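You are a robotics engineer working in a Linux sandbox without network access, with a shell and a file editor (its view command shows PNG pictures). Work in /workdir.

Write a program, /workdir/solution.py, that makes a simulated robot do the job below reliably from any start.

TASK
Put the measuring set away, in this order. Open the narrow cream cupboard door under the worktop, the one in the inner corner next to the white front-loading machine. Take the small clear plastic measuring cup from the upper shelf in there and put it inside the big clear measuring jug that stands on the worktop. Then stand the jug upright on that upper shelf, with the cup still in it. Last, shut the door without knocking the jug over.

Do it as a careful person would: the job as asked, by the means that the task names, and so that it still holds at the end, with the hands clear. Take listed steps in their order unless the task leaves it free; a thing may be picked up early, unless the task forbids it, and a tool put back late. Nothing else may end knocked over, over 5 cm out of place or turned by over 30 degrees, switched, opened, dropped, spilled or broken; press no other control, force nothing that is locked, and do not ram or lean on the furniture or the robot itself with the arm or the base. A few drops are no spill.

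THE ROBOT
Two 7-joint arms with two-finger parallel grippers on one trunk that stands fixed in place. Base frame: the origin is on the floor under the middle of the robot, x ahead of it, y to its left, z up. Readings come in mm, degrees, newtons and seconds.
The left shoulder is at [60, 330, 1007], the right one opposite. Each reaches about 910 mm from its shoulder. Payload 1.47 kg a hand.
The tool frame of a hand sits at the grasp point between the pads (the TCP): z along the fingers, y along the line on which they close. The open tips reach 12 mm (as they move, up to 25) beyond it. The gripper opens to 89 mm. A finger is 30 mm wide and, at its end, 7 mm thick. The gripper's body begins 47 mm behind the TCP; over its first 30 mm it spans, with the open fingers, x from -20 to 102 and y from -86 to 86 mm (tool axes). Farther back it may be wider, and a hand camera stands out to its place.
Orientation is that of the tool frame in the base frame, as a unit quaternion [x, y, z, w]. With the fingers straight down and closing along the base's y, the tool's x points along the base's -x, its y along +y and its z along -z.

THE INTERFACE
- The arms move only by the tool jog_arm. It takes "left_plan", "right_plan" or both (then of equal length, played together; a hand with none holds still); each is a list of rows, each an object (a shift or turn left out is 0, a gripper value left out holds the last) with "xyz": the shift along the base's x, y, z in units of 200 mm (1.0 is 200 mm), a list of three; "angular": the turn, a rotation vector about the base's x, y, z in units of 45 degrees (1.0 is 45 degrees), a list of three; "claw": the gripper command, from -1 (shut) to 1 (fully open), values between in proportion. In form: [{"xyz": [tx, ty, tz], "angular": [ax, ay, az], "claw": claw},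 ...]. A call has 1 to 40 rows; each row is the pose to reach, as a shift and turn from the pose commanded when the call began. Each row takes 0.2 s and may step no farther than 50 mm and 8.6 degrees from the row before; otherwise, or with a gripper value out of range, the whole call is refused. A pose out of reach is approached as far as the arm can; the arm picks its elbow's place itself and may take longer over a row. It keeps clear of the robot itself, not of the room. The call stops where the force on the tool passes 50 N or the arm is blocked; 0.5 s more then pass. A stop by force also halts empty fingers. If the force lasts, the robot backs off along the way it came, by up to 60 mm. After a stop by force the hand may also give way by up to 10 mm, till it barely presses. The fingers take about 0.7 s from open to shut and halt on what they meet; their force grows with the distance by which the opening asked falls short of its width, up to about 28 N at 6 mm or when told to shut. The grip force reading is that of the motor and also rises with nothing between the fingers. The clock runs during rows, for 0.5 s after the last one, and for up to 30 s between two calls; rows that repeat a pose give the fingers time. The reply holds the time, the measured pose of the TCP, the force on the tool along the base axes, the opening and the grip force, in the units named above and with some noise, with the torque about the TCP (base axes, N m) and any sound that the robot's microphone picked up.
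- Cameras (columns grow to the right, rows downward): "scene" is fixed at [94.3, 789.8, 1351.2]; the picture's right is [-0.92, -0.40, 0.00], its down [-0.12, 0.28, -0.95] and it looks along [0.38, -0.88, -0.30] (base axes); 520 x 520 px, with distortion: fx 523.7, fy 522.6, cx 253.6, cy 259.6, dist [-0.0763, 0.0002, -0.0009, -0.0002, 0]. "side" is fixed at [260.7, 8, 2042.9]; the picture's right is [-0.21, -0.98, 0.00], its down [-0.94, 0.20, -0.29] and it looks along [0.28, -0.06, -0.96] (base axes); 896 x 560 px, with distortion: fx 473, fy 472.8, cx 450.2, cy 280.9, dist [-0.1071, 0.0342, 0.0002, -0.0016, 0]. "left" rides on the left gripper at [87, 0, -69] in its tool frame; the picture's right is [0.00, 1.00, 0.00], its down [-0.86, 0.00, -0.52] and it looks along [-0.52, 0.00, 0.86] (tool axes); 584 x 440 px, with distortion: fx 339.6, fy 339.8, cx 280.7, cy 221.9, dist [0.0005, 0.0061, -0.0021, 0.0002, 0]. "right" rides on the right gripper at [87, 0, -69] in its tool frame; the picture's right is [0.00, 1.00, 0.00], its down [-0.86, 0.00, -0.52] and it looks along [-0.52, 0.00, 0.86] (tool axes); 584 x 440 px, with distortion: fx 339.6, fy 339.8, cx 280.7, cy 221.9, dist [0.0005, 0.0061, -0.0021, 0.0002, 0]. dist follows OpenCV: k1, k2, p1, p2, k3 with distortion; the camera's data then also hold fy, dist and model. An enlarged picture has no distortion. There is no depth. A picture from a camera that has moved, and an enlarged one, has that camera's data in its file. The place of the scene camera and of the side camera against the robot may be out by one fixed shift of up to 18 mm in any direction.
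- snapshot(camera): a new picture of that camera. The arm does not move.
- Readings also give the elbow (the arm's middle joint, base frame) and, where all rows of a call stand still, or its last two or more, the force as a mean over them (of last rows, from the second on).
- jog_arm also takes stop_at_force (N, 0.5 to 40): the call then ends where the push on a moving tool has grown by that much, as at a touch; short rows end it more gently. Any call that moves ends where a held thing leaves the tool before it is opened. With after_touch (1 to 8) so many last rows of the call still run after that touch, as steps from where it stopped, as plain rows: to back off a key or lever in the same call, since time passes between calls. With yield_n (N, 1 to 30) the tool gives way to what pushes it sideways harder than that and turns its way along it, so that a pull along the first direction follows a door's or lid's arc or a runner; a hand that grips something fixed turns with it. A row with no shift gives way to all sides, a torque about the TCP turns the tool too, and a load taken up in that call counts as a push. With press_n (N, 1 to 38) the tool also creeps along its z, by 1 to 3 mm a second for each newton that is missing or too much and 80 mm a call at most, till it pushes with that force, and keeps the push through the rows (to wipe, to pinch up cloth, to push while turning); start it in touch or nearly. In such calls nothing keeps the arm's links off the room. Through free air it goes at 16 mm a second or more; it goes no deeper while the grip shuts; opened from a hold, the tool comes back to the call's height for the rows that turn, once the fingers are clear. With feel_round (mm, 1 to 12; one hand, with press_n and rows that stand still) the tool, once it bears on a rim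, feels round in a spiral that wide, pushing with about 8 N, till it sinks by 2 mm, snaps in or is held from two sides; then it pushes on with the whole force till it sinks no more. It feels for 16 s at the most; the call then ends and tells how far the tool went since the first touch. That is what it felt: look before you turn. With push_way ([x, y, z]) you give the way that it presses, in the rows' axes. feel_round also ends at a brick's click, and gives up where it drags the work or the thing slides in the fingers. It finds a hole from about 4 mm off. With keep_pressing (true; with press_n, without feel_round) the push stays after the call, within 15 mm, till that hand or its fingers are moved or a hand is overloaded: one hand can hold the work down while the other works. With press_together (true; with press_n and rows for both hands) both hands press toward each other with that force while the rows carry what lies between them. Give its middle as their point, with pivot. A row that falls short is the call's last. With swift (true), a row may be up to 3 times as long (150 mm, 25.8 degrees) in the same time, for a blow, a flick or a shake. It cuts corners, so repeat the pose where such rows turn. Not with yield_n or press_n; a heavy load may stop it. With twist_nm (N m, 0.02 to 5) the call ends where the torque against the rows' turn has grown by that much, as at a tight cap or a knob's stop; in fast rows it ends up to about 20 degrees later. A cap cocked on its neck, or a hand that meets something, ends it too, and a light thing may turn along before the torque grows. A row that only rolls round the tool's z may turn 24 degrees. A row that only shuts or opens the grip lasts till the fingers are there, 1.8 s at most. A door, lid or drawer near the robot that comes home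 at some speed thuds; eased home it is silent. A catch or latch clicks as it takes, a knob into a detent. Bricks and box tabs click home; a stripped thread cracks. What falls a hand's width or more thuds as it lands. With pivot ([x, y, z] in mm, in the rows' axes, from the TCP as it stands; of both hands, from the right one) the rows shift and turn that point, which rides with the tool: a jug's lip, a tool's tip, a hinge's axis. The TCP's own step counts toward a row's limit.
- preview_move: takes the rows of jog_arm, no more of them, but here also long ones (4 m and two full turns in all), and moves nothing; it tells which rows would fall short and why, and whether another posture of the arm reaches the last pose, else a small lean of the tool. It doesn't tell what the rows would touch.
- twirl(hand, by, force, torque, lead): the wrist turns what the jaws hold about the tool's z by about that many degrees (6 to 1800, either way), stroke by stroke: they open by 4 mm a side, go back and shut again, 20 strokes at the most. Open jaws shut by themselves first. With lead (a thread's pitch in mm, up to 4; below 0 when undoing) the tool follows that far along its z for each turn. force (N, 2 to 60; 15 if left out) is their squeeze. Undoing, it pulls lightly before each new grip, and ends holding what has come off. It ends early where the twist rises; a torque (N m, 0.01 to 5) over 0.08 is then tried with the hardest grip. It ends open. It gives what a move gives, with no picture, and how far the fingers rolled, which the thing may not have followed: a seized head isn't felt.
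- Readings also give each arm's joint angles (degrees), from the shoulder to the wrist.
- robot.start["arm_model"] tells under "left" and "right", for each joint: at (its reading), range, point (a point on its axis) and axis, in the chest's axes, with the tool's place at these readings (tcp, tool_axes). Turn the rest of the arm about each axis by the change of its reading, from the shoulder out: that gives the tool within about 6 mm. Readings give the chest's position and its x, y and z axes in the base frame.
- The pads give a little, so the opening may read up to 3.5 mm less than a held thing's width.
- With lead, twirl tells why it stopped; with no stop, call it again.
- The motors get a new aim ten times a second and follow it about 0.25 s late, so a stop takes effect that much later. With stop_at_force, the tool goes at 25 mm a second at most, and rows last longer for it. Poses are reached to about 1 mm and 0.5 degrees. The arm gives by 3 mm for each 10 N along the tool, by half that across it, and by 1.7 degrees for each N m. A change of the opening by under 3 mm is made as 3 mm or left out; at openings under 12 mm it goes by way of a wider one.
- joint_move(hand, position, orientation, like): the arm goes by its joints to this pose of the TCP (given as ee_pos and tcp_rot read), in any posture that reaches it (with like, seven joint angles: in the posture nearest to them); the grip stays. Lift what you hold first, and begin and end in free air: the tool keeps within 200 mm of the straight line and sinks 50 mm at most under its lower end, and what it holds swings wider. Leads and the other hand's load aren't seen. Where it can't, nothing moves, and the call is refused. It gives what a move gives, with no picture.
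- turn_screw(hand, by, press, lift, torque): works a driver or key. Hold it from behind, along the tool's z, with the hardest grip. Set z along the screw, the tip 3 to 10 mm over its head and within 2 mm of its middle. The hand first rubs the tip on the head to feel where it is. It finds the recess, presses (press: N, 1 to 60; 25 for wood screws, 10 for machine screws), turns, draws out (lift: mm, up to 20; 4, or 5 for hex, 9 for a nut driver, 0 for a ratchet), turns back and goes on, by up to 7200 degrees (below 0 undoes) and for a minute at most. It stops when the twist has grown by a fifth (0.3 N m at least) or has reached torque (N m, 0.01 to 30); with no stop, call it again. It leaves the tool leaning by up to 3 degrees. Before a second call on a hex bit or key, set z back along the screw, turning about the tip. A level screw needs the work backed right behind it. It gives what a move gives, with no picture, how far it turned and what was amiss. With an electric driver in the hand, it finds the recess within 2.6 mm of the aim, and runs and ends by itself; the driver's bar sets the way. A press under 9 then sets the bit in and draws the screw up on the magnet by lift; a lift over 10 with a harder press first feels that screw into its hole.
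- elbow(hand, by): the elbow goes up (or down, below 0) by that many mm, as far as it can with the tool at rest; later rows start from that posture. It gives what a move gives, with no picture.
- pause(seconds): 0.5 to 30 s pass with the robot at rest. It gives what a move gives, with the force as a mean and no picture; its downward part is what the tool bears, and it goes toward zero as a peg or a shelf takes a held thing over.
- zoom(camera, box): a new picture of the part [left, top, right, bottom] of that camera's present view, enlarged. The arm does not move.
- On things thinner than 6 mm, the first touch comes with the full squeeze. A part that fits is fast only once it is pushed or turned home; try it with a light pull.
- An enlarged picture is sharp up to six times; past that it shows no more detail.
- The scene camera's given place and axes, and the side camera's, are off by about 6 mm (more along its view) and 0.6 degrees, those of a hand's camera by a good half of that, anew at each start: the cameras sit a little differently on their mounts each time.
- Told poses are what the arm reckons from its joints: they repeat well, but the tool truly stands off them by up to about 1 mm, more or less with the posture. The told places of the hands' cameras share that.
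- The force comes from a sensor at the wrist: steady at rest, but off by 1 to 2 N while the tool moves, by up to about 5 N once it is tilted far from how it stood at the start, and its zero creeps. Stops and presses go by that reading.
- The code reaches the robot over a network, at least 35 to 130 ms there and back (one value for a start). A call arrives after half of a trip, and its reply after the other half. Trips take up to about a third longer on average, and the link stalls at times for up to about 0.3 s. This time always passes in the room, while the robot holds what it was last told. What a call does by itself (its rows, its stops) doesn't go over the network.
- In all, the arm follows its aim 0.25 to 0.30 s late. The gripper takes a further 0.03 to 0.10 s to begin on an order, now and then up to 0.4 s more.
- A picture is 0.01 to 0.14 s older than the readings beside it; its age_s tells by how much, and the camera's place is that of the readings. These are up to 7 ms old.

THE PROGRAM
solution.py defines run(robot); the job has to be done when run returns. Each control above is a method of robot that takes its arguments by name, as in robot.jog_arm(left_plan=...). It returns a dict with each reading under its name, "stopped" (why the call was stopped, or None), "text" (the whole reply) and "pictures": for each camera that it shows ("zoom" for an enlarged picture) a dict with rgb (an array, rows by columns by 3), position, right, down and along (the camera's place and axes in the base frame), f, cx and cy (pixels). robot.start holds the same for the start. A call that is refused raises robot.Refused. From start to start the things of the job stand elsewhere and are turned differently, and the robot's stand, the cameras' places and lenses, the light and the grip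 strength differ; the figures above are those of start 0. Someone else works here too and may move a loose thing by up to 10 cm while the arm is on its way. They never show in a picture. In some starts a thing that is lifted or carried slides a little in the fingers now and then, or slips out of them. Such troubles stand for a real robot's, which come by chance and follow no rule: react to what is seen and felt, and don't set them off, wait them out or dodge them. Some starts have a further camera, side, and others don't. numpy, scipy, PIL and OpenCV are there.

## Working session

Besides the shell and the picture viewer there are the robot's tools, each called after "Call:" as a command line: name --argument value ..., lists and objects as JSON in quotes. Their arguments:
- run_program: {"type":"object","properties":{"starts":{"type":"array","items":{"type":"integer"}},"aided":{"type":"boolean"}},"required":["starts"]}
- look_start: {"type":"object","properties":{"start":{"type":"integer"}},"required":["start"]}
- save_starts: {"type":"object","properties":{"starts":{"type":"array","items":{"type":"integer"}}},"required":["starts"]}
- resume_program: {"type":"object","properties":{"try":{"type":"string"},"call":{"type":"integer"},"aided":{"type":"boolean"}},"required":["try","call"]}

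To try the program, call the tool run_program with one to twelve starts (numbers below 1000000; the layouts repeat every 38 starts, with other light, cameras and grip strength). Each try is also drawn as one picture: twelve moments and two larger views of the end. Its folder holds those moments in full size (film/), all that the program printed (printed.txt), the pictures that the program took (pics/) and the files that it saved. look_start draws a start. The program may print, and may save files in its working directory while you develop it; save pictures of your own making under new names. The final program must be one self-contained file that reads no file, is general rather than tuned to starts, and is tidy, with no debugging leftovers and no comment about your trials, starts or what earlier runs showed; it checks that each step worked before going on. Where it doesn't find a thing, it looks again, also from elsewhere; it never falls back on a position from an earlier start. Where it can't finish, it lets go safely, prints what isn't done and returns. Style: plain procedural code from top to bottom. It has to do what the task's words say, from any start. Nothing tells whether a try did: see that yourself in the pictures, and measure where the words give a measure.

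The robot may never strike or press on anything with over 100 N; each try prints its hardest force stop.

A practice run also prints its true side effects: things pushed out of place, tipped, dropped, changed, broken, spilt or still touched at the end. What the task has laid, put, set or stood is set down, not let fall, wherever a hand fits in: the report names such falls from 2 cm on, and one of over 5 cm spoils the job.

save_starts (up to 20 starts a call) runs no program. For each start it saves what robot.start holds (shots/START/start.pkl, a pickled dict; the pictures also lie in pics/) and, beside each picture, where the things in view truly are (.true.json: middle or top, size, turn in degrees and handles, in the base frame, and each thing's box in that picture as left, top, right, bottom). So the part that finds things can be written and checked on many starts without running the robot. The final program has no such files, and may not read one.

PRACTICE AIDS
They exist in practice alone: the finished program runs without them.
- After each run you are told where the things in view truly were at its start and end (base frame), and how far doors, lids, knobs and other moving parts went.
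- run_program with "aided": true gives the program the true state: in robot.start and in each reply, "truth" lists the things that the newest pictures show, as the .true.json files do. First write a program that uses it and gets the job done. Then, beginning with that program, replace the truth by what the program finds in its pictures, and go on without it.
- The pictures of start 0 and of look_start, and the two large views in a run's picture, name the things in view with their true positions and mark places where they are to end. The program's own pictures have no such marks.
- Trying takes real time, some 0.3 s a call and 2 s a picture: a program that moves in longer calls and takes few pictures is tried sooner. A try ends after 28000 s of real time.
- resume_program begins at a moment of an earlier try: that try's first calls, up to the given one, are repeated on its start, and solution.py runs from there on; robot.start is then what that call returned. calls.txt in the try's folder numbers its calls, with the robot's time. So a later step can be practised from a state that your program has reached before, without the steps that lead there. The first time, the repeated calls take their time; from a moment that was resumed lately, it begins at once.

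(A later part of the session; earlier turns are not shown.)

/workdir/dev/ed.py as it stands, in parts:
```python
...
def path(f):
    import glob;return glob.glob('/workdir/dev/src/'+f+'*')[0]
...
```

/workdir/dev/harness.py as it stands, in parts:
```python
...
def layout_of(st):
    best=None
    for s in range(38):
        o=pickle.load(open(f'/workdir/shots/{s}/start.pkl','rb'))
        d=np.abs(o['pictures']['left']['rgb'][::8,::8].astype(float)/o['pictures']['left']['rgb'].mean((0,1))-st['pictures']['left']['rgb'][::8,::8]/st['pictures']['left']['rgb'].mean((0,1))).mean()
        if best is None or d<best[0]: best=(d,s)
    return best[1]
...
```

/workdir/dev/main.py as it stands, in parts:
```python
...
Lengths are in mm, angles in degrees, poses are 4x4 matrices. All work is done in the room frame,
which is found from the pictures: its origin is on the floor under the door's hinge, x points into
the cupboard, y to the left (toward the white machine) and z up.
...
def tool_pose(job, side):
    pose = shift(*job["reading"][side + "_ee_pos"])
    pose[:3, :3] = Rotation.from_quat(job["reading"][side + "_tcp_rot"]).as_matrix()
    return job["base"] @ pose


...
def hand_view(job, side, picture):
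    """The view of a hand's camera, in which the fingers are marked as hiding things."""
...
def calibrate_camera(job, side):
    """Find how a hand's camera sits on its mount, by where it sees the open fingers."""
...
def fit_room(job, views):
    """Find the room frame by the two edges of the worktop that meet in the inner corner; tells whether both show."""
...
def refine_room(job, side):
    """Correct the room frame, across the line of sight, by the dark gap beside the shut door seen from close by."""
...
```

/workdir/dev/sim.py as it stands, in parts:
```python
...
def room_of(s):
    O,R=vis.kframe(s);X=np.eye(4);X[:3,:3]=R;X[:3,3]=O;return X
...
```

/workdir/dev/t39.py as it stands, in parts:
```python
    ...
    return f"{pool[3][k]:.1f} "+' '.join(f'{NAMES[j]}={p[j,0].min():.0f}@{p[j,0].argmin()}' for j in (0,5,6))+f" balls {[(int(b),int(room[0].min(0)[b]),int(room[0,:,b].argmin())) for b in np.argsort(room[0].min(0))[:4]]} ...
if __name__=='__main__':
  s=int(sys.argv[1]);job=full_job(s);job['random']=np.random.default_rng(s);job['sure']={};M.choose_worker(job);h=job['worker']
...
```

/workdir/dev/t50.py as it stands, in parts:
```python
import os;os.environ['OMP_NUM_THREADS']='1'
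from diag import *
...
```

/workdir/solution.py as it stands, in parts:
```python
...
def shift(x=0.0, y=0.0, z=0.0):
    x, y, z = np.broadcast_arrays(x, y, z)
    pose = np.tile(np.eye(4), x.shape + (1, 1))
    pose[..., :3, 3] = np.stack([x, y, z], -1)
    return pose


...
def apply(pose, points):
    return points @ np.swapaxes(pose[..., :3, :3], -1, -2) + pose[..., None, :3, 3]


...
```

View /workdir/runs/063_start219/film.png

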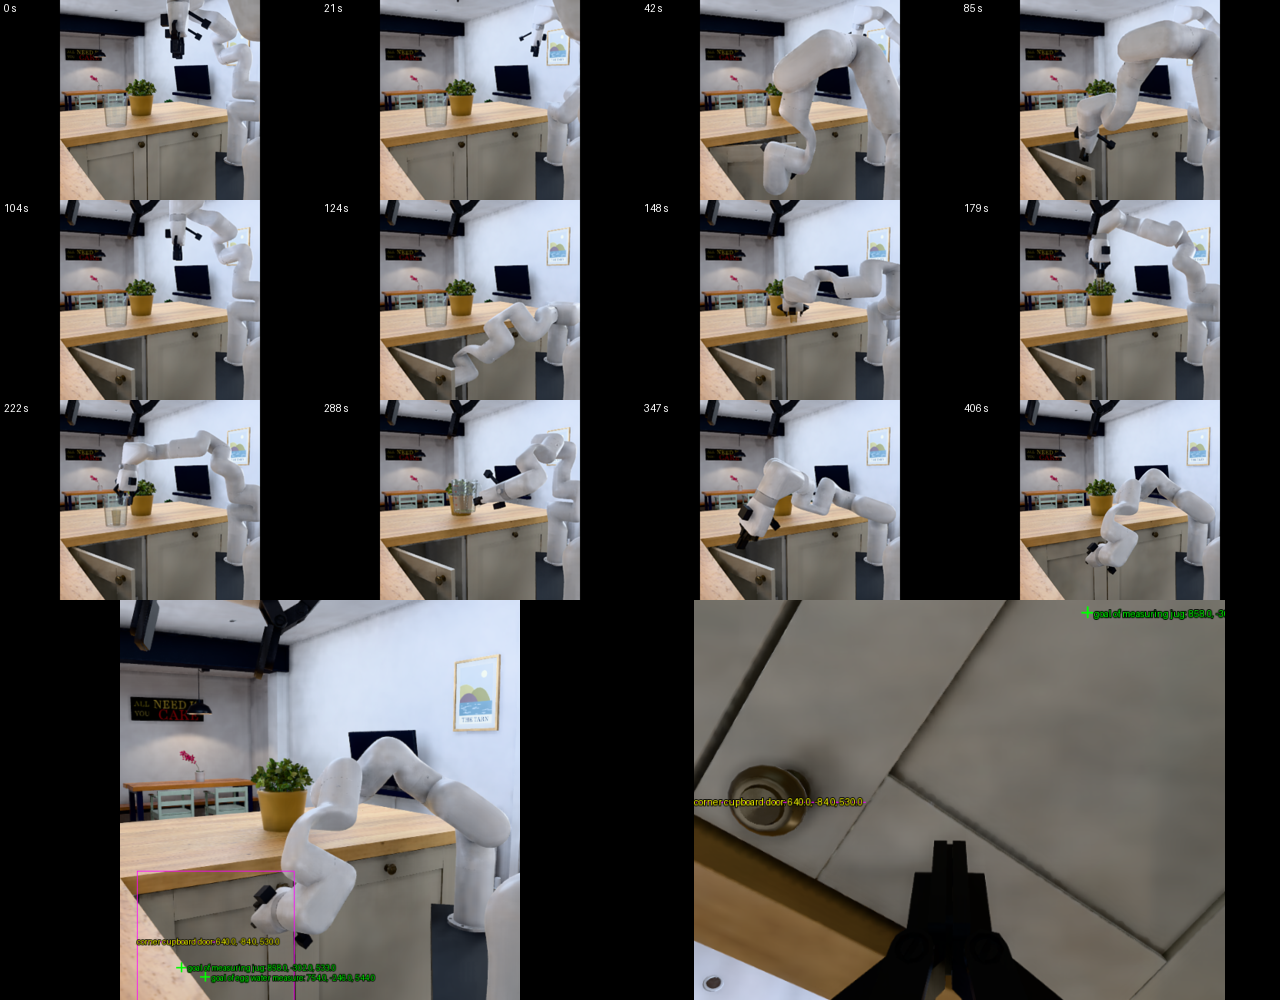

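```bash
cd /workdir; ls runs/063_start219; tail -32 runs/063_start219/calls.txt | tr '\n' ';'; echo; ls runs/063_start219/pics | grep png | tr '\n' ' '; echo; tail -22 runs/058_start181/calls.txt | tr '\n' ';'; ls runs/063_start219/film
```

```text
calls.txt
film
film.png
pics
printed.txt
solution.py
119 317.4 s jog_arm;120 321.6 s jog_arm;121 321.7 s snapshot;122 322.9 s zoom;123 329.3 s jog_arm;124 332.2 s jog_arm;125 333.7 s elbow;126 334.7 s elbow;127 341.5 s jog_arm;128 342.5 s elbow;129 345.9 s jog_arm;130 347.0 s elbow;131 349.1 s jog_arm;132 354.1 s jog_arm;133 357.9 s jog_arm;134 359.3 s jog_arm;135 366.2 s jog_arm;136 369.9 s jog_arm;137 371.0 s elbow;138 373.5 s jog_arm;139 375.6 s jog_arm;140 378.0 s jog_arm;141 380.4 s jog_arm;142 381.7 s jog_arm;143 388.5 s jog_arm;144 392.8 s jog_arm;145 394.8 s jog_arm;146 395.9 s elbow;147 398.0 s jog_arm;148 401.4 s jog_arm;149 404.4 s jog_arm;150 405.7 s jog_arm;
000_left.png 000_right.png 000_scene.png 000_side.png 005_left.png 006_left.png 007_zoom.png 014_left.png 035_left.png 036_zoom.png 053_right.png 054_zoom.png 072_right.png 073_zoom.png 079_right.png 080_zoom.png 086_right.png 096_right.png 102_right.png 103_zoom.png 109_right.png 114_right.png 122_right.png 129_right.png 134_right.png 136_right.png 139_right.png 141_right.png 143_right.png 145_right.png 151_right.png 152_zoom.png 
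177 398.5 s jog_arm;178 402.1 s jog_arm;179 403.1 s jog_arm;180 406.4 s jog_arm;181 406.5 s snapshot;182 407.6 s zoom;183 414.2 s jog_arm;184 416.0 s jog_arm;185 416.9 s elbow;186 419.5 s jog_arm;187 420.5 s elbow;188 422.9 s jog_arm;189 423.8 s elbow;190 426.8 s jog_arm;191 428.9 s jog_arm;192 434.6 s jog_arm;193 438.2 s jog_arm;194 439.7 s jog_arm;195 442.2 s jog_arm;196 445.4 s jog_arm;197 451.8 s jog_arm;198 452.9 s elbow;00_0s.png
01_21s.png
02_42s.png
03_85s.png
04_104s.png
05_124s.png
06_148s.png
07_179s.png
08_222s.png
09_288s.png
10_347s.png
11_406s.png
```

```bash
cd /workdir/dev && cat > s_read.py <<'EOF'
import sys;sys.path.insert(0,'/workdir/dev')
import numpy as np,sim,main as M
from scipy.spatial.transform import Rotation as R
np.set_printoptions(precision=2,suppress=True,linewidth=200)
def run(robot):
    r=robot.start;print(r['text'][:1500]);B=np.linalg.inv(sim.room_of(29))
    X=M.shift(*r['right_ee_pos']);X[:3,:3]=R.from_quat(r['right_tcp_rot']).as_matrix();X=B@X
    print('TCP in true room',X[:3,3],'z',X[:3,2],'F',B[:3,:3]@r['right_force'])
    print('tip corners',M.apply(X,np.array([[x,y,25.] for x in (-15,15) for y in (-7,7)])))
EOF
cp s_read.py ../solution.py
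```

```text
(no output)
```

Call:
resume_program --try "063_start219" --call 133 --aided true

```text
start 219: the program ran to its end; ended at 358 s after 0 calls; force stops 0; side effects: corner cupboard door is still touched; picture: runs/064_start219/film.png
truly, at the start (base frame, mm): corner cupboard door middle [640.0, -84.0, 530.0], turned to 0.0 degrees (shut 0.0, open 72.0); measuring jug middle [653.0, -185.0, 1008.0], turned -62.0 degrees
truly, at the end (base frame, mm): corner cupboard door middle [640.0, -84.0, 530.0], turned to -0.0 degrees (shut 0.0, open 72.0); measuring jug middle [745.0, -235.0, 605.0], turned 130.0 degrees; tumble dryer start button middle [697.0, 126.0, 762.0], slid to -0.0 (shut 0.0, open 2.0); tumble dryer power button middle [655.0, 168.0, 762.0], slid to -0.0 (shut 0.0, open 2.0); tumble dryer programme dial middle [532.0, 279.0, 778.0], turned to -0.0 degrees (shut 0.0, open 300.0); potted thyme middle [621.0, -508.0, 1046.0], turned -135.0 degrees
truly, parts that move: corner cupboard door turns from 0 (shut) to 72 (open) degrees: 0 at the start, 0 to 71 on the way, -0 at the end; tumble dryer programme dial turns from 0 (shut) to 300 (open) degrees: -0 at the start, -0 to -0 on the way, -0 at the end; tumble dryer power button slides from 0 (shut) to 2 (open) mm: -0 at the start, -0 to -0 on the way, -0 at the end; tumble dryer start button slides from 0 (shut) to 2 (open) mm: -0 at the start, -0 to -0 on the way, -0 at the end; washing machine start button slides from 0 (shut) to 2 (open) mm: -0 at the start, -0 to -0 on the way, -0 at the end; tumble dryer door turns from 0 (shut) to 100 (open) degrees: 0 at the start, 0 to 0 on the way, 0 at the end; dishwasher door turns from 0 (shut) to 88 (open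) degrees: -0 at the start, -0 to -0 on the way, -0 at the end
clock: 357.9
left_ee_pos: [367.8, 525.3, 1280.7]
left_tcp_rot: [0.555, 0.823, 0.108, 0.047]
left_force: [-0.2, 0.2, -0.3]
left_moment: [-0.02, -0.04, -0.01]
left_finger_gap: 88.9
left_finger_force: 0.1
left_joint angles: [32.5, -30.3, -35.7, 86.6, -25.0, 105.0, 101.4]
left_elbow: [-17.0, 415.0, 1280.9]
right_ee_pos: [553.0, -120.4, 856.4]
right_tcp_rot: [-0.029, 0.856, -0.372, 0.358]
right_force: [-8.5, 5.7, -0.5]
right_moment: [0.03, -0.06, 0.17]
right_finger_gap: 0.0
right_finger_force: 23.0
right_joint angles: [-16.0, 63.6, 77.3, 117.2, -111.2, 115.8, -90.9]
right_elbow: [331.1, -354.9, 1127.0]
right joints allow a turn about the tool's z of: [300.0, -80.0]
chest position: [-0.2, 0.2, 1007.1]
chest axes: [[1.0, 0.0, 0.0002], [0.0, 1.0, -0.0001], [-0.0002, 0.0001, 1.0]]
heard: click
TCP in true room [ -28.71 -269.69  856.4 ] z [ 0.88  0.01 -0.47] F [-10.04  -1.98  -0.5 ]
tip corners [[   0.41 -262.79  858.2 ]
 [  -4.58 -253.5   848.99]
 [  -8.62 -285.23  840.46]
 [ -13.62 -275.94  831.25]]
```

Call:
resume_program --try "063_start219" --call 141 --aided true

```text
start 219: the program ran to its end; ended at 380 s after 0 calls; force stops 0; side effects: corner cupboard door is still touched; picture: runs/065_start219/film.png
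truly, at the start (base frame, mm): corner cupboard door middle [640.0, -84.0, 530.0], turned to 0.0 degrees (shut 0.0, open 72.0); measuring jug middle [653.0, -185.0, 1008.0], turned -62.0 degrees
truly, at the end (base frame, mm): corner cupboard door middle [640.0, -84.0, 530.0], turned to -0.0 degrees (shut 0.0, open 72.0); tumble dryer start button middle [697.0, 126.0, 762.0], slid to -0.0 (shut 0.0, open 2.0); tumble dryer power button middle [655.0, 168.0, 762.0], slid to -0.0 (shut 0.0, open 2.0); tumble dryer programme dial middle [532.0, 279.0, 778.0], turned to -0.0 degrees (shut 0.0, open 300.0); potted thyme middle [621.0, -508.0, 1046.0], turned -135.0 degrees
truly, parts that move: corner cupboard door turns from 0 (shut) to 72 (open) degrees: 0 at the start, 0 to 0 on the way, -0 at the end; tumble dryer start button slides from 0 (shut) to 2 (open) mm: -0 at the start, -0 to -0 on the way, -0 at the end; tumble dryer power button slides from 0 (shut) to 2 (open) mm: -0 at the start, -0 to -0 on the way, -0 at the end; tumble dryer programme dial turns from 0 (shut) to 300 (open) degrees: -0 at the start, -0 to -0 on the way, -0 at the end
clock: 380.4
left_ee_pos: [367.8, 525.2, 1280.8]
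left_tcp_rot: [0.555, 0.823, 0.108, 0.047]
left_force: [-0.1, -0.1, -0.3]
left_moment: [0.03, -0.02, 0.0]
left_finger_gap: 88.9
left_finger_force: 0.1
left_joint angles: [32.4, -30.3, -35.7, 86.6, -24.9, 104.9, 101.4]
left_elbow: [-17.0, 415.0, 1281.9]
right_ee_pos: [555.8, -116.6, 845.7]
right_tcp_rot: [0.45, 0.802, -0.161, 0.358]
right_force: [-9.9, 5.1, 0.4]
right_moment: [-0.02, -0.03, -0.06]
right_finger_gap: 0.0
right_finger_force: 22.9
right_joint angles: [-13.7, 50.9, 68.8, 108.4, -87.6, 95.8, -36.7]
right_elbow: [304.1, -338.9, 1177.0]
right joints allow a turn about the tool's z of: [210.0, -130.0]
chest position: [-0.2, 0.2, 1007.1]
chest axes: [[1.0, 0.0, 0.0002], [0.0, 1.0, -0.0001], [-0.0002, 0.0001, 1.0]]
TCP in true room [ -29.42 -265.02  845.7 ] z [ 0.71 -0.11 -0.69] F [-10.61  -3.39   0.4 ]
tip corners [[  -2.99 -277.37  838.75]
 [  -0.08 -263.71  839.64]
 [ -23.04 -271.68  817.17]
 [ -20.13 -258.02  818.06]]
```

Call:
resume_program --try "063_start219" --call 149 --aided true

```text
start 219: the program ran to its end; ended at 404 s after 0 calls; force stops 0; side effects: corner cupboard door is still touched; picture: runs/066_start219/film.png
truly, at the start (base frame, mm): corner cupboard door middle [640.0, -84.0, 530.0], turned to 0.0 degrees (shut 0.0, open 72.0); measuring jug middle [653.0, -185.0, 1008.0], turned -62.0 degrees
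truly, at the end (base frame, mm): corner cupboard door middle [640.0, -84.0, 530.0], turned to -0.0 degrees (shut 0.0, open 72.0); tumble dryer start button middle [697.0, 126.0, 762.0], slid to -0.0 (shut 0.0, open 2.0); tumble dryer power button middle [655.0, 168.0, 762.0], slid to -0.0 (shut 0.0, open 2.0); tumble dryer programme dial middle [532.0, 279.0, 778.0], turned to -0.0 degrees (shut 0.0, open 300.0); potted thyme middle [621.0, -508.0, 1046.0], turned -135.0 degrees
truly, parts that move: corner cupboard door turns from 0 (shut) to 72 (open) degrees: 0 at the start, 0 to 0 on the way, -0 at the end; tumble dryer start button slides from 0 (shut) to 2 (open) mm: -0 at the start, -0 to -0 on the way, -0 at the end; tumble dryer power button slides from 0 (shut) to 2 (open) mm: -0 at the start, -0 to -0 on the way, -0 at the end; tumble dryer programme dial turns from 0 (shut) to 300 (open) degrees: -0 at the start, -0 to -0 on the way, -0 at the end
clock: 404.4
left_ee_pos: [367.8, 525.2, 1280.8]
left_tcp_rot: [0.555, 0.823, 0.108, 0.047]
left_force: [-0.3, -0.1, -0.4]
left_moment: [0.03, -0.05, 0.0]
left_finger_gap: 88.9
left_finger_force: 0.1
left_joint angles: [32.3, -30.3, -35.7, 86.6, -24.9, 104.9, 101.4]
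left_elbow: [-17.0, 415.0, 1281.9]
right_ee_pos: [564.9, -108.6, 833.3]
right_tcp_rot: [0.087, 0.793, -0.414, 0.439]
right_force: [-10.8, 4.0, 1.3]
right_moment: [-0.02, -0.14, 0.0]
right_finger_gap: 0.0
right_finger_force: 23.0
right_joint angles: [9.3, 53.4, 48.8, 104.8, -99.7, 109.2, -71.0]
right_elbow: [306.1, -249.9, 1154.0]
right joints allow a turn about the tool's z of: [250.0, -100.0]
chest position: [-0.3, 0.2, 1007.1]
chest axes: [[1.0, 0.0, 0.0003], [0.0, 1.0, -0.0001], [-0.0003, 0.0001, 1.0]]
TCP in true room [ -28.64 -252.93  833.3 ] z [ 0.96 -0.08 -0.27] F [-10.47  -4.81   1.3 ]
tip corners [[   0.01 -251.76  842.07]
 [  -1.39 -240.44  833.95]
 [  -7.93 -269.26  819.04]
 [  -9.33 -257.94  810.92]]
```

```bash
cd /workdir && cp /tmp/main_061.py solution.py && md5sum solution.py
```

```text
6932250189ccacbbb2f3eee804019777  solution.py
```

```bash
cd /workdir/dev && cat rerr.py; cat data.py | head -50; cat ../runs/063_start219/pics/014_left.json; head -16 ../runs/063_start219/calls.txt | tr '\n' ';'; grep -h -o "\[.*[Hh]eard.*\]" ../runs/0[3-5]*/printed.txt | cut -c1-220 | sed -E 's/t [0-9.]+ p/p/' | tail -40
```

```text
import sys,glob,pickle,numpy as np,sim,main as M,re
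np.set_printoptions(precision=1,suppress=True)
for pre in sys.argv[1:]:
  for d in sorted(glob.glob(f'/workdir/runs/{pre}*'),key=lambda d:int(d.split('start')[1])):
    s=int(d.split('start')[1])%38;T=np.linalg.inv(sim.room_of(s));P=np.array([[0,-369,850.],[300,-351,533]])
    f=glob.glob(d+'/w*_refine_room.pkl')
    if not f: continue
    v=pickle.load(open(f[0],'rb'));print(d[-11:],'before',(M.apply(T@v['room'],P)-P)[:,:2].ravel(),'refine',v['fit'][0][1,3].round(1),'q',round(v['fit'][1],2))
from sim import *
import glob,cv2,mont
def views(name,runs='*'):
    for f in sorted(glob.glob(f'/workdir/runs/{runs}/v*_{name}.pkl')):
        v=pickle.load(open(f,'rb'));v['file']=f;yield v
def true_jug(v): return true_things(v['layout'],v['truth'])['jug']
def true_cup(v):
    c=v['truth']['egg water measure'];return np.linalg.inv(room_of(v['layout']))@M.shift(*c['centre'][:2],c['foot_top_z'][0])
def plane(v,X,a,b,ra,rb,fix,res=0.3,g=10):
    A=np.arange(ra[0],ra[1],res);B=np.arange(rb[1],rb[0],-res);P=np.full((len(B),len(A),3),float(fix));P[...,a]=A[None];P[...,b]=B[:,None]
    im=M.sample(v['rgb'],M.project(v,P@X[:3,:3].T+X[:3,3]))[:,:,::-1].copy();o=im.copy()
    for k in range(-1000,1000,g):
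        x=int((k-ra[0])/res);y=int((rb[1]-k)/res);c=(255,0,0) if k%(5*g)==0 else (255,255,0)
        cv2.line(o,(x,0),(x,9999),c,1);cv2.line(o,(0,y),(9999,y),c,1)
    im=cv2.addWeighted(im,.85,o,.15,0)
    for k in range(-1000,1000,5*g):
        cv2.putText(im,str(k),(int((k-ra[0])/res),12),0,.45,(0,0,255),1);cv2.putText(im,str(k),(0,int((rb[1]-k)/res)),0,.45,(0,0,255),1)
    return im
def draw(v,edges,X,col=(0,0,255),im=None,k=1):
    if im is None:
        im=v['rgb'][:,:,::-1].copy()
        if 'unhidden' in v: im[cv2.morphologyEx(v['unhidden'],cv2.MORPH_GRADIENT,np.ones((2,2)))>0]=(255,0,0)
        im=cv2.resize(im,None,fx=k,fy=k,interpolation=cv2.INTER_CUBIC)
    eye=(np.linalg.inv(X)@v['pose'])[:3,3];s=sum(np.sign(((eye-edges[:,0])*edges[:,f]).sum(1)) for f in (2,3))
    for a,b in M.project(v,M.apply(X,edges[s!=0,:2])):
        if min(a.min(),b.min())>-5000: cv2.line(im,tuple((((a+.5)*k-.5)*16).astype(int)),tuple((((b+.5)*k-.5)*16).astype(int)),col,1,cv2.LINE_AA,4)
    return im
import re,os
MO=pickle.load(open('/workdir/dev/mounts.pkl','rb'))
def cal(v):
    if 'unhidden' in v: return v
    s=int(re.search(r'start(\d+)',v['file']).group(1));job={'base':np.linalg.inv(v['room']),'reading':v['reading'],'mounts':MO[s]}
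    h=min(M.SIDES,key=lambda h:np.linalg.norm((M.tool_pose(job,h)@M.CAMERA-v['pose'])[:3,3]));P=v['room']@v['pose'];K=v['lens']
    pic={'rgb':v['rgb'],'f':K[0,0],'fy':K[1,1],'cx':K[0,2],'cy':K[1,2],'position':P[:3,3],'right':P[:3,0],'down':P[:3,1],'along':P[:3,2]}
    return {**v,**M.hand_view(job,h,pic),'tool':M.tool_pose(job,h),'gap':M.gap_of(job,h),'tag':v['file'].split('runs/')[1].replace('_start','s').replace('.pkl','')}
J={'random':np.random.default_rng(0)}
np.set_printoptions(precision=2,suppress=True,linewidth=200)
def stats(R):
    R=np.array(R);print('n',len(R));print('med',np.median(R,0));print('std',R.std(0));print('min',R.min(0));print('max',R.max(0))
def label(im,t):
    cv2.putText(im,t,(4,18),0,.6,(0,255,255),2);return im
{"position": [499.1, -1.2, 919.0], "right": [-0.5306, -0.3825, 0.7564], "down": [-0.8434, 0.1489, -0.5162], "along": [0.0849, -0.9119, -0.4016], "f": 339.6, "cx": 280.7, "cy": 221.9, "fy": 339.8, "dist": [0.0005, 0.0061, -0.0021, 0.0002, 0], "model": "radial", "age_s": 0.021}1 10.1 s jog_arm;2 15.2 s jog_arm;3 15.3 s snapshot;4 15.4 s snapshot;5 16.5 s zoom;6 20.8 s jog_arm;7 25.1 s jog_arm;8 30.2 s jog_arm;9 31.3 s elbow;10 31.4 s snapshot;11 33.3 s jog_arm;12 34.9 s jog_arm;13 36.1 s jog_arm;14 39.5 s jog_arm;15 40.5 s jog_arm;16 41.8 s jog_arm;[234] jog_arm {'right_plan': 9} p [-193.36 -364.63 1081.5 ] F [-1.9  -4.88 -0.6 ] gap 0.0 STOP stopped in row 9 (right hand): the held thing left the tool; the commanded pose is now the measured one ['heard: thud
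[235] jog_arm {'right_plan': 5} p [-235.95 -323.08 1086.9 ] F [-1.9 -4.6 -0.6] gap 0.0  ['heard: thud']
[204] jog_arm {'right_plan': 15, 'stop_at_force': 10} p [ -30.41 -252.06  866.7 ] F [-0.85  1.84  0.1 ] gap 0.0 STOP stopped in row 14 (right hand): the force on the tool changed by as much as was asked; the comm
[156] jog_arm {'right_plan': 15, 'stop_at_force': 10} p [ -27.04 -267.04  852.2 ] F [-1.7   0.14  0.2 ] gap 0.0 STOP stopped in row 15 (right hand): the force on the tool changed by as much as was asked; the comm
[152] jog_arm {'right_plan': 15, 'stop_at_force': 10} p [ -30.73 -260.77  861.8 ] F [-0.56 -0.29  0.2 ] gap 0.0 STOP stopped in row 14 (right hand): the force on the tool changed by as much as was asked; the comm
[317] jog_arm {'right_plan': 15, 'stop_at_force': 10} p [ -23.93 -271.45  859.3 ] F [-2.26 -0.57  1.3 ] gap 0.0 STOP stopped in row 15 (right hand): the force on the tool changed by as much as was asked; the comm
[194] jog_arm {'right_plan': 15, 'stop_at_force': 10} p [ -30.35 -241.26  863.7 ] F [-1.27  0.14 -0.2 ] gap 0.0 STOP stopped in row 14 (right hand): the force on the tool changed by as much as was asked; the comm
[177] jog_arm {'right_plan': 16, 'stop_at_force': 10} p [ -30.91 -206.59  861.1 ] F [-0.28 -0.85 -0.9 ] gap 0.0 STOP stopped in row 15 (right hand): the force on the tool changed by as much as was asked; the comm
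[208] jog_arm {'right_plan': 16, 'stop_at_force': 10} p [ -30.34 -266.77  821.7 ] F [-1.7   0.28  1.1 ] gap 0.0 STOP stopped in row 14 (right hand): the force on the tool changed by as much as was asked; the comm
[226] jog_arm {'right_plan': 15, 'stop_at_force': 10} p [ -30.41 -251.63  860.3 ] F [-1.62 -1.2  -1.  ] gap 0.0 STOP stopped in row 14 (right hand): the force on the tool changed by as much as was asked; the comm
[234] jog_arm {'right_plan': 16, 'stop_at_force': 10} p [ -32.61 -268.77  868.8 ] F [-1.41  1.13 -0.9 ] gap 0.0 STOP stopped in row 14 (right hand): the force on the tool changed by as much as was asked; the comm
[450] jog_arm {'right_plan': 15, 'stop_at_force': 10} p [ -31.19 -249.52  848.8 ] F [ 0.14  0.14 -0.7 ] gap 0.0 STOP stopped in row 15 (right hand): the force on the tool changed by as much as was asked; the comm
[362] jog_arm {'right_plan': 16, 'stop_at_force': 10} p [ -32.38 -267.8   855.1 ] F [-1.49  1.63 -1.1 ] gap 0.0 STOP stopped in row 15 (right hand): the force on the tool changed by as much as was asked; the comm
[160] jog_arm {'right_plan': 15, 'stop_at_force': 10} p [ -30.31 -258.66  860.2 ] F [-0.07 -0.35 -1.2 ] gap 0.0 STOP stopped in row 14 (right hand): the force on the tool changed by as much as was asked; the comm
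[211] jog_arm {'right_plan': 15, 'stop_at_force': 10} p [ -29.44 -237.94  831.5 ] F [-0.   -0.99  1.8 ] gap 0.0 STOP stopped in row 14 (right hand): the force on the tool changed by as much as was asked; the comm
[167] jog_arm {'left_plan': 18, 'stop_at_force': 10} p [ -30.59 -270.61  818.2 ] F [-1.84 -0.28 -0.8 ] gap 0.0 STOP stopped in row 16 (left hand): the force on the tool changed by as much as was asked; the comman
[252] jog_arm {'right_plan': 15, 'stop_at_force': 10} p [ -32.12 -240.5   858.9 ] F [-0.42 -0.   -0.1 ] gap 0.0 STOP stopped in row 14 (right hand): the force on the tool changed by as much as was asked; the comm
[153] jog_arm {'left_plan': 13, 'stop_at_force': 10} p [ -29.16 -231.35  839.5 ] F [-1.8 -0.3  1.5] gap 0.0 STOP stopped in row 12 (left hand): the force on the tool changed by as much as was asked; the commanded
[300] jog_arm {'left_plan': 15, 'stop_at_force': 10} p [ -36.66 -236.12  854.7 ] F [-0.1  0.3 -0.3] gap 0.0 STOP stopped in row 12 (left hand): the force on the tool changed by as much as was asked; the commanded
[198] jog_arm {'right_plan': 16, 'stop_at_force': 10} p [ -30.01 -252.15  813.4 ] F [-0.56  0.29 -0.3 ] gap 0.0 STOP stopped in row 15 (right hand): the force on the tool changed by as much as was asked; the comm
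[198] jog_arm {'right_plan': 15, 'stop_at_force': 10} p [ -30.4  -255.59  854.  ] F [-1.27 -0.43  0.4 ] gap 0.0 STOP stopped in row 14 (right hand): the force on the tool changed by as much as was asked; the comm
[240] jog_arm {'right_plan': 21, 'stop_at_force': 10} p [ -24.29 -267.54  838.9 ] F [-0.21  0.35 -0.2 ] gap 0.0 STOP stopped in row 21 (right hand): the force on the tool changed by as much as was asked; the comm
[215] jog_arm {'right_plan': 16, 'stop_at_force': 10} p [ -28.96 -260.56  858.9 ] F [-1.27 -0.14 -0.8 ] gap 0.0 STOP stopped in row 16 (right hand): the force on the tool changed by as much as was asked; the comm
[343] jog_arm {'right_plan': 15, 'stop_at_force': 10} p [ -31.04 -257.23  863.9 ] F [-1.34  0.63 -0.1 ] gap 0.0 STOP stopped in row 14 (right hand): the force on the tool changed by as much as was asked; the comm
[194] jog_arm {'right_plan': 16, 'stop_at_force': 10} p [ -32.12 -253.41  864.9 ] F [-1.13 -0.42  0.4 ] gap 0.0 STOP stopped in row 14 (right hand): the force on the tool changed by as much as was asked; the comm
```

```bash
cd /workdir/dev && cat > t51.py <<'EOF'
import os;os.environ['OMP_NUM_THREADS']='1'
from sim import *
import sys,glob,json,cv2
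np.set_printoptions(precision=1,suppress=True,linewidth=200)
def pic(f):
    p=json.load(open(f.replace('.png','.json')));p['rgb']=cv2.imread(f)[:,:,::-1];return p
def rebuild(d):
    n=int(d.split('start')[1]);s=n%38
    st=pickle.load(open(f'/workdir/shots/{s}/start.pkl','rb'));st['pictures']={h:pic(f'{d}/pics/000_{h}.png') for h in M.SIDES}
    job={'start':st,'reading':dict(st),'random':np.random.default_rng(0),'room':np.eye(4),'base':np.eye(4),'cameras':{h:M.CAMERA for h in M.SIDES}}
    for h in M.SIDES: M.calibrate_camera(job,h)
    ok=M.fit_room(job,[M.hand_view(job,h,st['pictures'][h]) for h in M.SIDES])
    return n,s,job,ok
if __name__=='__main__':
  D=sorted(sum((glob.glob(f'/workdir/runs/{p}_*') for p in ('045','046','047','058','059','062','063')),[]))
  for d in D[int(sys.argv[1])::2]:
    n,s,job,ok=rebuild(d);T=np.linalg.inv(room_of(s));P=np.array([[0,-260,850.],[300,-351,533]])
    e0=(M.apply(T@job['room'],P)-P)[:,:2].ravel()
    F=sorted(glob.glob(d+'/pics/*.png'));f=next(f for f in F[4:] if 'zoom' not in f and json.load(open(f.replace('.png','.json')))['position'][2]<1100)
    p=pic(f);h='left' if 'left' in f else 'right'
    C=M.shift(*p['position']);C[:3,:3]=Rot.from_matrix(np.transpose([p[k] for k in ('right','down','along')])).as_matrix()
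    p0=job['start']['pictures'][h];C0=M.shift(*p0['position']);C0[:3,:3]=Rot.from_matrix(np.transpose([p0[k] for k in ('right','down','along')])).as_matrix()
    X=C@np.linalg.inv(C0)@job['room']@M.tool_pose(job,h)
    job['reading'][h+'_ee_pos']=X[:3,3].tolist();job['reading'][h+'_tcp_rot']=Rot.from_matrix(X[:3,:3]).as_quat().tolist();job['reading'][h+'_finger_gap']=56
    class R:
        def snapshot(s,camera): return {'pictures':{camera:p}}
    job['robot']=R();M.refine_room(job,h)
    print(n,s,ok,'before',e0,'after',(M.apply(T@job['room'],P)-P)[:,:2].ravel(),flush=True)
EOF
(timeout 560 python t51.py 0 > o1.txt 2>&1 &) ; timeout 560 python t51.py 1 > o2.txt 2>&1; sleep 8; sort -n o1.txt o2.txt
```

```text
138 24 True before [-41.2  -7.6 -41.2  -7.7] after [-41.2  -7.6 -41.2  -7.7]
139 25 True before [-16.8   9.9 -17.2   8.6] after [-14.4  21.9 -14.8  20.6]
140 26 True before [ 90.7 113.8  91.1 115.3] after [ 90.7 113.8  91.1 115.3]
141 27 True before [-8.7 16.5 -7.8 19.5] after [-8.8 15.9 -7.9 18.9]
142 28 True before [42.5  4.2 42.6  4.6] after [41.  -8.7 41.1 -8.3]
143 29 True before [ 1.4 30.7  1.3 30.4] after [ 1.4 30.7  1.3 30.4]
144 30 True before [ 18.6 -10.8  18.9  -9.9] after [ 18.6 -10.8  18.9  -9.9]
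145 31 True before [-15.8  30.3 -16.   29.5] after [-15.8  30.3 -16.   29.5]
146 32 True before [-4.6 61.8 -5.1 60.3] after [-4.  65.5 -4.5 64. ]
147 33 True before [53.5 25.3 53.3 24.9] after [56.7 32.1 56.6 31.7]
148 34 True before [-3.6 18.  -3.5 18.3] after [-2.1 26.5 -2.  26.8]
149 35 True before [-38.5  38.1 -38.4  38.6] after [-39.3  34.9 -39.2  35.4]
150 36 True before [-13.6   1.1 -15.3  -4.2] after [-11.6  10.2 -13.2   4.9]
151 37 True before [  7.8 -79.9   7.7 -80.2] after [  7.8 -79.9   7.7 -80.2]
152 0 True before [ 10.5 -21.8  10.1 -22.8] after [ 10.5 -21.8  10.1 -22.8]
153 1 True before [18.2 37.8 17.6 36.1] after [18.2 37.8 17.6 36.1]
154 2 True before [ 38.3 -15.5  38.1 -16.1] after [ 38.3 -15.5  38.1 -16.1]
155 3 True before [-58.3 -13.2 -59.1 -15.7] after [-57.4  -7.5 -58.1 -10. ]
156 4 True before [52.  -3.  52.  -2.9] after [52.  -3.  52.  -2.9]
157 5 True before [ -0.4 -19.1  -0.1 -18. ] after [ -0.4 -19.1  -0.1 -18. ]
158 6 True before [-13.8  -6.7 -14.   -7.4] after [-13.8  -6.7 -14.   -7.4]
159 7 True before [-3.6 12.6 -3.3 13.7] after [-5.2  7.7 -4.8  8.9]
160 8 True before [7.3 9.1 6.9 7.8] after [7.1 7.7 6.7 6.5]
161 9 True before [22.6 -7.3 21.9 -9.3] after [22.6 -7.3 21.9 -9.3]
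162 10 True before [ 52.4 -14.4  52.2 -15.1] after [ 52.1 -17.3  51.9 -18. ]
163 11 True before [-1.8 -1.9 -2.3 -3.5] after [-5.3 11.3 -5.8  9.7]
164 12 True before [-17.9  -4.1 -17.9  -3.9] after [-12.4   1.3 -12.3   1.5]
165 13 True before [77.4 75.3 77.4 75.4] after [77.5 75.9 77.6 76. ]
166 14 True before [ 0.2 14.3  0.2 14.1] after [ 0.2 14.3  0.2 14.1]
167 15 True before [ 49.3 -29.6  49.8 -28. ] after [ 49.8 -27.1  50.3 -25.5]
168 16 True before [-16.3  11.6 -16.3  11.4] after [-16.3  11.6 -16.3  11.4]
169 17 True before [ 53.9 -12.7  52.8 -16.2] after [ 53.9 -12.7  52.8 -16.2]
170 18 True before [ 0.   2.1 -0.4  0.8] after [-0.3 -1.4 -0.7 -2.7]
171 19 True before [ 4.  -8.2  4.3 -7.1] after [  3.4 -17.5   3.7 -16.4]
172 20 True before [-51.5  -5.8 -51.5  -5.9] after [-50.3  -8.4 -50.3  -8.4]
173 21 True before [-44.2 -20.4 -44.8 -22.5] after [-43.6 -19.6 -44.2 -21.7]
174 22 True before [-37.8  46.6 -38.   45.7] after [-37.8  46.6 -38.   45.7]
175 23 True before [ 2.5 -6.7  2.4 -7.2] after [ 3.7 -5.6  3.6 -6.1]
176 24 True before [-36.8 -33.8 -37.1 -35. ] after [-37.7 -35.6 -38.1 -36.8]
177 25 True before [-71.8 -12.  -71.6 -11.2] after [-72.6 -13.5 -72.4 -12.7]
178 26 True before [  1.  -15.2   0.7 -16.1] after [  1.  -15.2   0.7 -16.1]
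179 27 True before [-2.6 -3.5 -2.8 -4.2] after [-0.5  7.9 -0.7  7.1]
180 28 True before [71.2  7.2 71.3  7.7] after [71.2  7.2 71.3  7.7]
181 29 True before [-3.2 24.5 -2.9 25.3] after [-3.2 24.5 -2.9 25.3]
182 30 True before [-54.1  16.2 -53.9  16.8] after [-50.7  27.8 -50.5  28.3]
183 31 True before [-4.  30.4 -4.4 29. ] after [-4.  30.4 -4.4 29. ]
184 32 True before [-17.6   6.  -17.4   6.6] after [-17.7   4.9 -17.5   5.5]
185 33 True before [-8.   8.4 -8.1  7.9] after [-8.4  4.1 -8.5  3.5]
186 34 True before [30.   6.7 30.2  7.3] after [30.6 -6.4 30.8 -5.8]
187 35 True before [15.1 45.7 15.2 45.8] after [15.1 45.7 15.2 45.8]
188 36 True before [-58.8 -44.3 -58.4 -43.1] after [-58.8 -44.3 -58.4 -43.1]
189 37 True before [  2.2 -21.4   1.8 -22.8] after [  2.2 -21.6   1.8 -23. ]
190 0 True before [ 12.1 -42.6  11.1 -46. ] after [ 12.1 -42.6  11.1 -46. ]
191 1 True before [59.2 51.8 59.5 52.7] after [56.7 62.5 57.  63.4]
192 2 True before [ -3.9 -16.7  -4.3 -18. ] after [ -3.8 -17.7  -4.2 -19. ]
193 3 True before [-41.3 -16.7 -41.2 -16.2] after [-43.8 -21.5 -43.7 -21.1]
194 4 True before [  3.4 -65.3   3.3 -65.6] after [  3.4 -65.3   3.3 -65.6]
195 5 True before [  2.8 -13.2   2.2 -15.3] after [  1.7 -17.7   1.1 -19.8]
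196 6 True before [-10.8  -0.  -10.7   0.1] after [-8.5  7.7 -8.5  7.8]
197 7 True before [-2.4 11.6 -2.7 10.7] after [-2.4 11.6 -2.7 10.7]
198 8 True before [13.5 -0.5 13.4 -1. ] after [13.7  0.4 13.5 -0.1]
199 9 True before [-8.8 -6.2 -9.1 -7.3] after [2.3 5.4 1.9 4.2]
200 10 True before [ 13.4 -18.6  12.4 -21.8] after [ 13.6 -16.4  12.7 -19.6]
201 11 True before [-5.1 23.3 -4.9 24.2] after [-5.3 14.  -5.  14.9]
202 12 True before [-74.1  -6.9 -74.3  -7.6] after [-74.1  -6.9 -74.3  -7.6]
203 13 True before [-3.  36.1 -2.6 37.3] after [-3.  36.1 -2.6 37.3]
204 14 True before [46.7 13.1 46.5 12.6] after [46.4 10.4 46.2  9.9]
205 15 True before [  4.8 -27.    4.9 -26.3] after [  5.3 -15.5   5.5 -14.9]
206 16 True before [-2.   1.8 -2.1  1.3] after [-1.   5.6 -1.2  5.1]
207 17 True before [53.3  8.8 53.8 10.6] after [57.  -6.7 57.5 -5. ]
208 18 True before [55.8 -0.3 55.3 -2. ] after [ 54.5  -8.7  54.  -10.3]
209 19 True before [-20.4  12.  -20.9  10.5] after [-16.   25.1 -16.5  23.7]
210 20 True before [-54.3 -18.5 -53.9 -17.1] after [-54.3 -18.5 -53.9 -17.1]
211 21 True before [ 21.7 -13.9  21.3 -15.4] after [ 21.7 -13.9  21.3 -15.4]
212 22 True before [-157.8   39.5 -157.4   40.8] after [-157.8   39.5 -157.4   40.8]
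213 23 True before [ 40.3 -12.9  40.6 -12. ] after [ 38.2 -26.8  38.5 -25.9]
214 24 True before [-39.2 -13.6 -39.4 -14.3] after [-38.1  -7.1 -38.3  -7.8]
215 25 True before [-63.6   9.2 -63.5   9.6] after [-63.6   9.2 -63.5   9.6]
216 26 True before [ 85.9 113.3  86.  113.8] after [ 85.9 113.3  86.  113.8]
217 27 True before [-5.6  9.4 -5.3 10.4] after [-3.2 20.9 -2.9 21.9]
218 28 True before [-7.5  3.5 -7.9  2.1] after [-7.5  3.5 -7.9  2.1]
219 29 True before [-40.1  36.1 -41.2  32.6] after [-40.1  36.1 -41.2  32.6]
220 30 True before [-21.   21.8 -20.6  23. ] after [-21.   21.8 -20.6  23. ]
221 31 True before [-1.2 39.3 -0.7 40.8] after [-1.2 39.3 -0.7 40.8]
```

```bash
cd /workdir; md5sum solution.py dev/main.py /tmp/main_061.py; ls dev/src; cat dev/src/50_door.py
```

```text
6932250189ccacbbb2f3eee804019777  solution.py
6932250189ccacbbb2f3eee804019777  dev/main.py
6932250189ccacbbb2f3eee804019777  /tmp/main_061.py
10_head.py
20_plan.py
30_move.py
40_see.py
45_find.py
48_things.py
50_door.py
60_ways.py
70_steps.py
80_run.py
# ---------------------------------------------------------------- the door

def widest_door(job):
    """How far the door can open before it comes near the robot's trunk."""
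    angles = np.arange(30, DOOR_WIDEST + 1)
    edge = apply(job["room"] @ spin("z", -angles), np.array([(x, -DOOR_WIDTH, 710) for x in (0, DOOR_THICKNESS)]))
    clear = np.minimum.accumulate(box_distance(edge.T, TRUNK).min(0)) > 12
    return float(angles[clear].max(initial=30))


def knob_task(job, dice, end):
    """Come up to the knob, draw the door to the angle end, and back off."""
    around, lean, skew = spread(dice, (-200, 200), (-42, 42), (-12, 12))
    door = np.concatenate([np.full(3, job["door"]), np.linspace(job["door"], end, 7), np.full(2, end)])
    back = np.array([66, 44, 22] + [0] * 7 + [18, 36]) + 14
    ways = spin("z", -door) @ shift(*KNOB) @ spin("x", around) @ aim(skew, lean) @ shift(z=-back)
    return make_task(ways, 56, 3, -(np.abs(lean) / 6 + np.abs(skew) / 3), door=door, busy=("door",))


def pushing_poses(door, face, radius, height, turn):
    """Poses of shut fingers that just touch the door's outer (face -1) or inner (face 1) side at these angles."""
    local = spin("z", door) @ turn
    tip = tip_reach(0)
    corners = apply(local, np.array([[x, y, z] for x in (-15, 15) for y in (-7, 7) for z in np.linspace(-45, 0, 10)]))
    nearest = np.where(corners[..., 2] + height[..., None] < DOOR_TOP + 3, face * corners[..., 0], 1e3).min(-1)
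    return (spin("z", -door) @ shift(DOOR_THICKNESS * (face > 0) - face * nearest, -radius, height) @ local
            @ shift(z=-tip))


def widen_task(job, dice, end):
    """Dip the fingers behind the top of the door, sweep it to the angle end, and lift them out."""
    yaw, follow_door, pitch, roll, radius = spread(dice, (-180, 180), (0, 1), (55, 90), (-180, 180), (270, 335))
    sweep = np.linspace(job["door"] - 5, end, 12)
    hand = np.concatenate([np.full(3, sweep[0]), sweep, np.full(4, end - 3)])
    door = np.maximum(np.maximum.accumulate(hand), job["door"])
    lift = np.array([90, 60, 30] + [0] * 13 + [30, 60, 90])
    turn = aim(yaw - follow_door * (hand - end), pitch, roll)
    ways = shift(z=lift) @ pushing_poses(hand, 1, radius, np.full(1, DOOR_TOP - 24), turn)
    return make_task(ways, 0, 3, pitch / 8, door=door, busy=("door",))


def shut_task(job, dice, end):
    """Dip the fingers before the door, push it to the angle end, and back off."""
    yaw, last_yaw, pitch, last_pitch, roll, radius, drop = spread(
        dice, (-90, 90), (-60, 60), (35, 90), (15, 50 if end < 10 else 90), (-180, 180), (200, 275), (40, 90))
    part = np.concatenate([np.zeros(3), np.linspace(0, 1, 16), np.ones(2)])
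    hand = job["door"] + 5 + part * (end - job["door"] - 5) + np.array([0] * 19 + [6, 12])
    door = np.minimum(np.minimum.accumulate(hand), job["door"])
    lift = np.array([90, 60, 30] + [0] * 18)
    turn = aim(yaw + part * (last_yaw - yaw), pitch + part * (last_pitch - pitch), roll)
    height = DOOR_TOP - 26 - part * (drop - 26) * (end < 10)
    ways = shift(z=lift) @ pushing_poses(hand, -1, radius, height, turn)
    liking = radius / 10 - np.abs(last_yaw) / 6 - np.abs(last_yaw - yaw) / 20
    return make_task(ways, 0, 18, liking, door=door, busy=("door",))


def crack_door(job):
    """Draw the door ajar by its knob."""
    side, way = reach(job, knob_task, AJAR)
    if side is None:
        return False
    if job["door"] == 0:
        refine_room(job, side)
    glide(job, side, way[:3])
    glide(job, side, way[3], stop_at_force=10)
    gripped = abs(set_gap(job, side, 0) - KNOB_WIDTH) < 6
    if gripped:
        begin = tool_pose(job, side)
        glide(job, side, way[4:10] @ np.linalg.inv(way[3]) @ begin, 10)
        gripped = gap_of(job, side) > KNOB_WIDTH / 2
        job["door"] -= difference(begin, tool_pose(job, side))[1][2]
    set_gap(job, side, 56)
    glide(job, side, tool_pose(job, side) @ shift(z=-36))
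    return gripped


def widen_door(job):
    side, way = reach(job, widen_task, widest_door(job))
    if side is None:
        return False
    swept = glide(job, side, way[:4], 20) and glide(job, side, way[4:15], 14)
    job["door"] = widest_door(job)
    glide(job, side, way[15:])
    return swept


def push_door_shut(job, force):
    """Push the door until it stops; tells whether it stopped where it is shut."""
    side, way = reach(job, shut_task, 0.0)
    if side is None:
        return False
    touched = (glide(job, side, way[:4], 20) and glide(job, side, way[4:17], 16)
               and not glide(job, side, [way[17], way[18], shift(x=14) @ way[18]], 4, stop_at_force=force))
    short = way[18, 0, 3] - tool_pose(job, side)[0, 3]
    shut = touched and short < 7
    job["door"] = 0.0 if shut else np.degrees(np.arcsin(np.clip(short / -way[18, 1, 3], 0, 0.94)))
    glide(job, side, shift(x=-45) @ tool_pose(job, side))
    if shut:
        park(job, side)
    return shut


def open_door(job):
    return any(crack_door(job) for _ in range(3)) and any(widen_door(job) for _ in range(3))


def shut_door(job):
    return any(push_door_shut(job, force) for force in (10, 22, 36))
```

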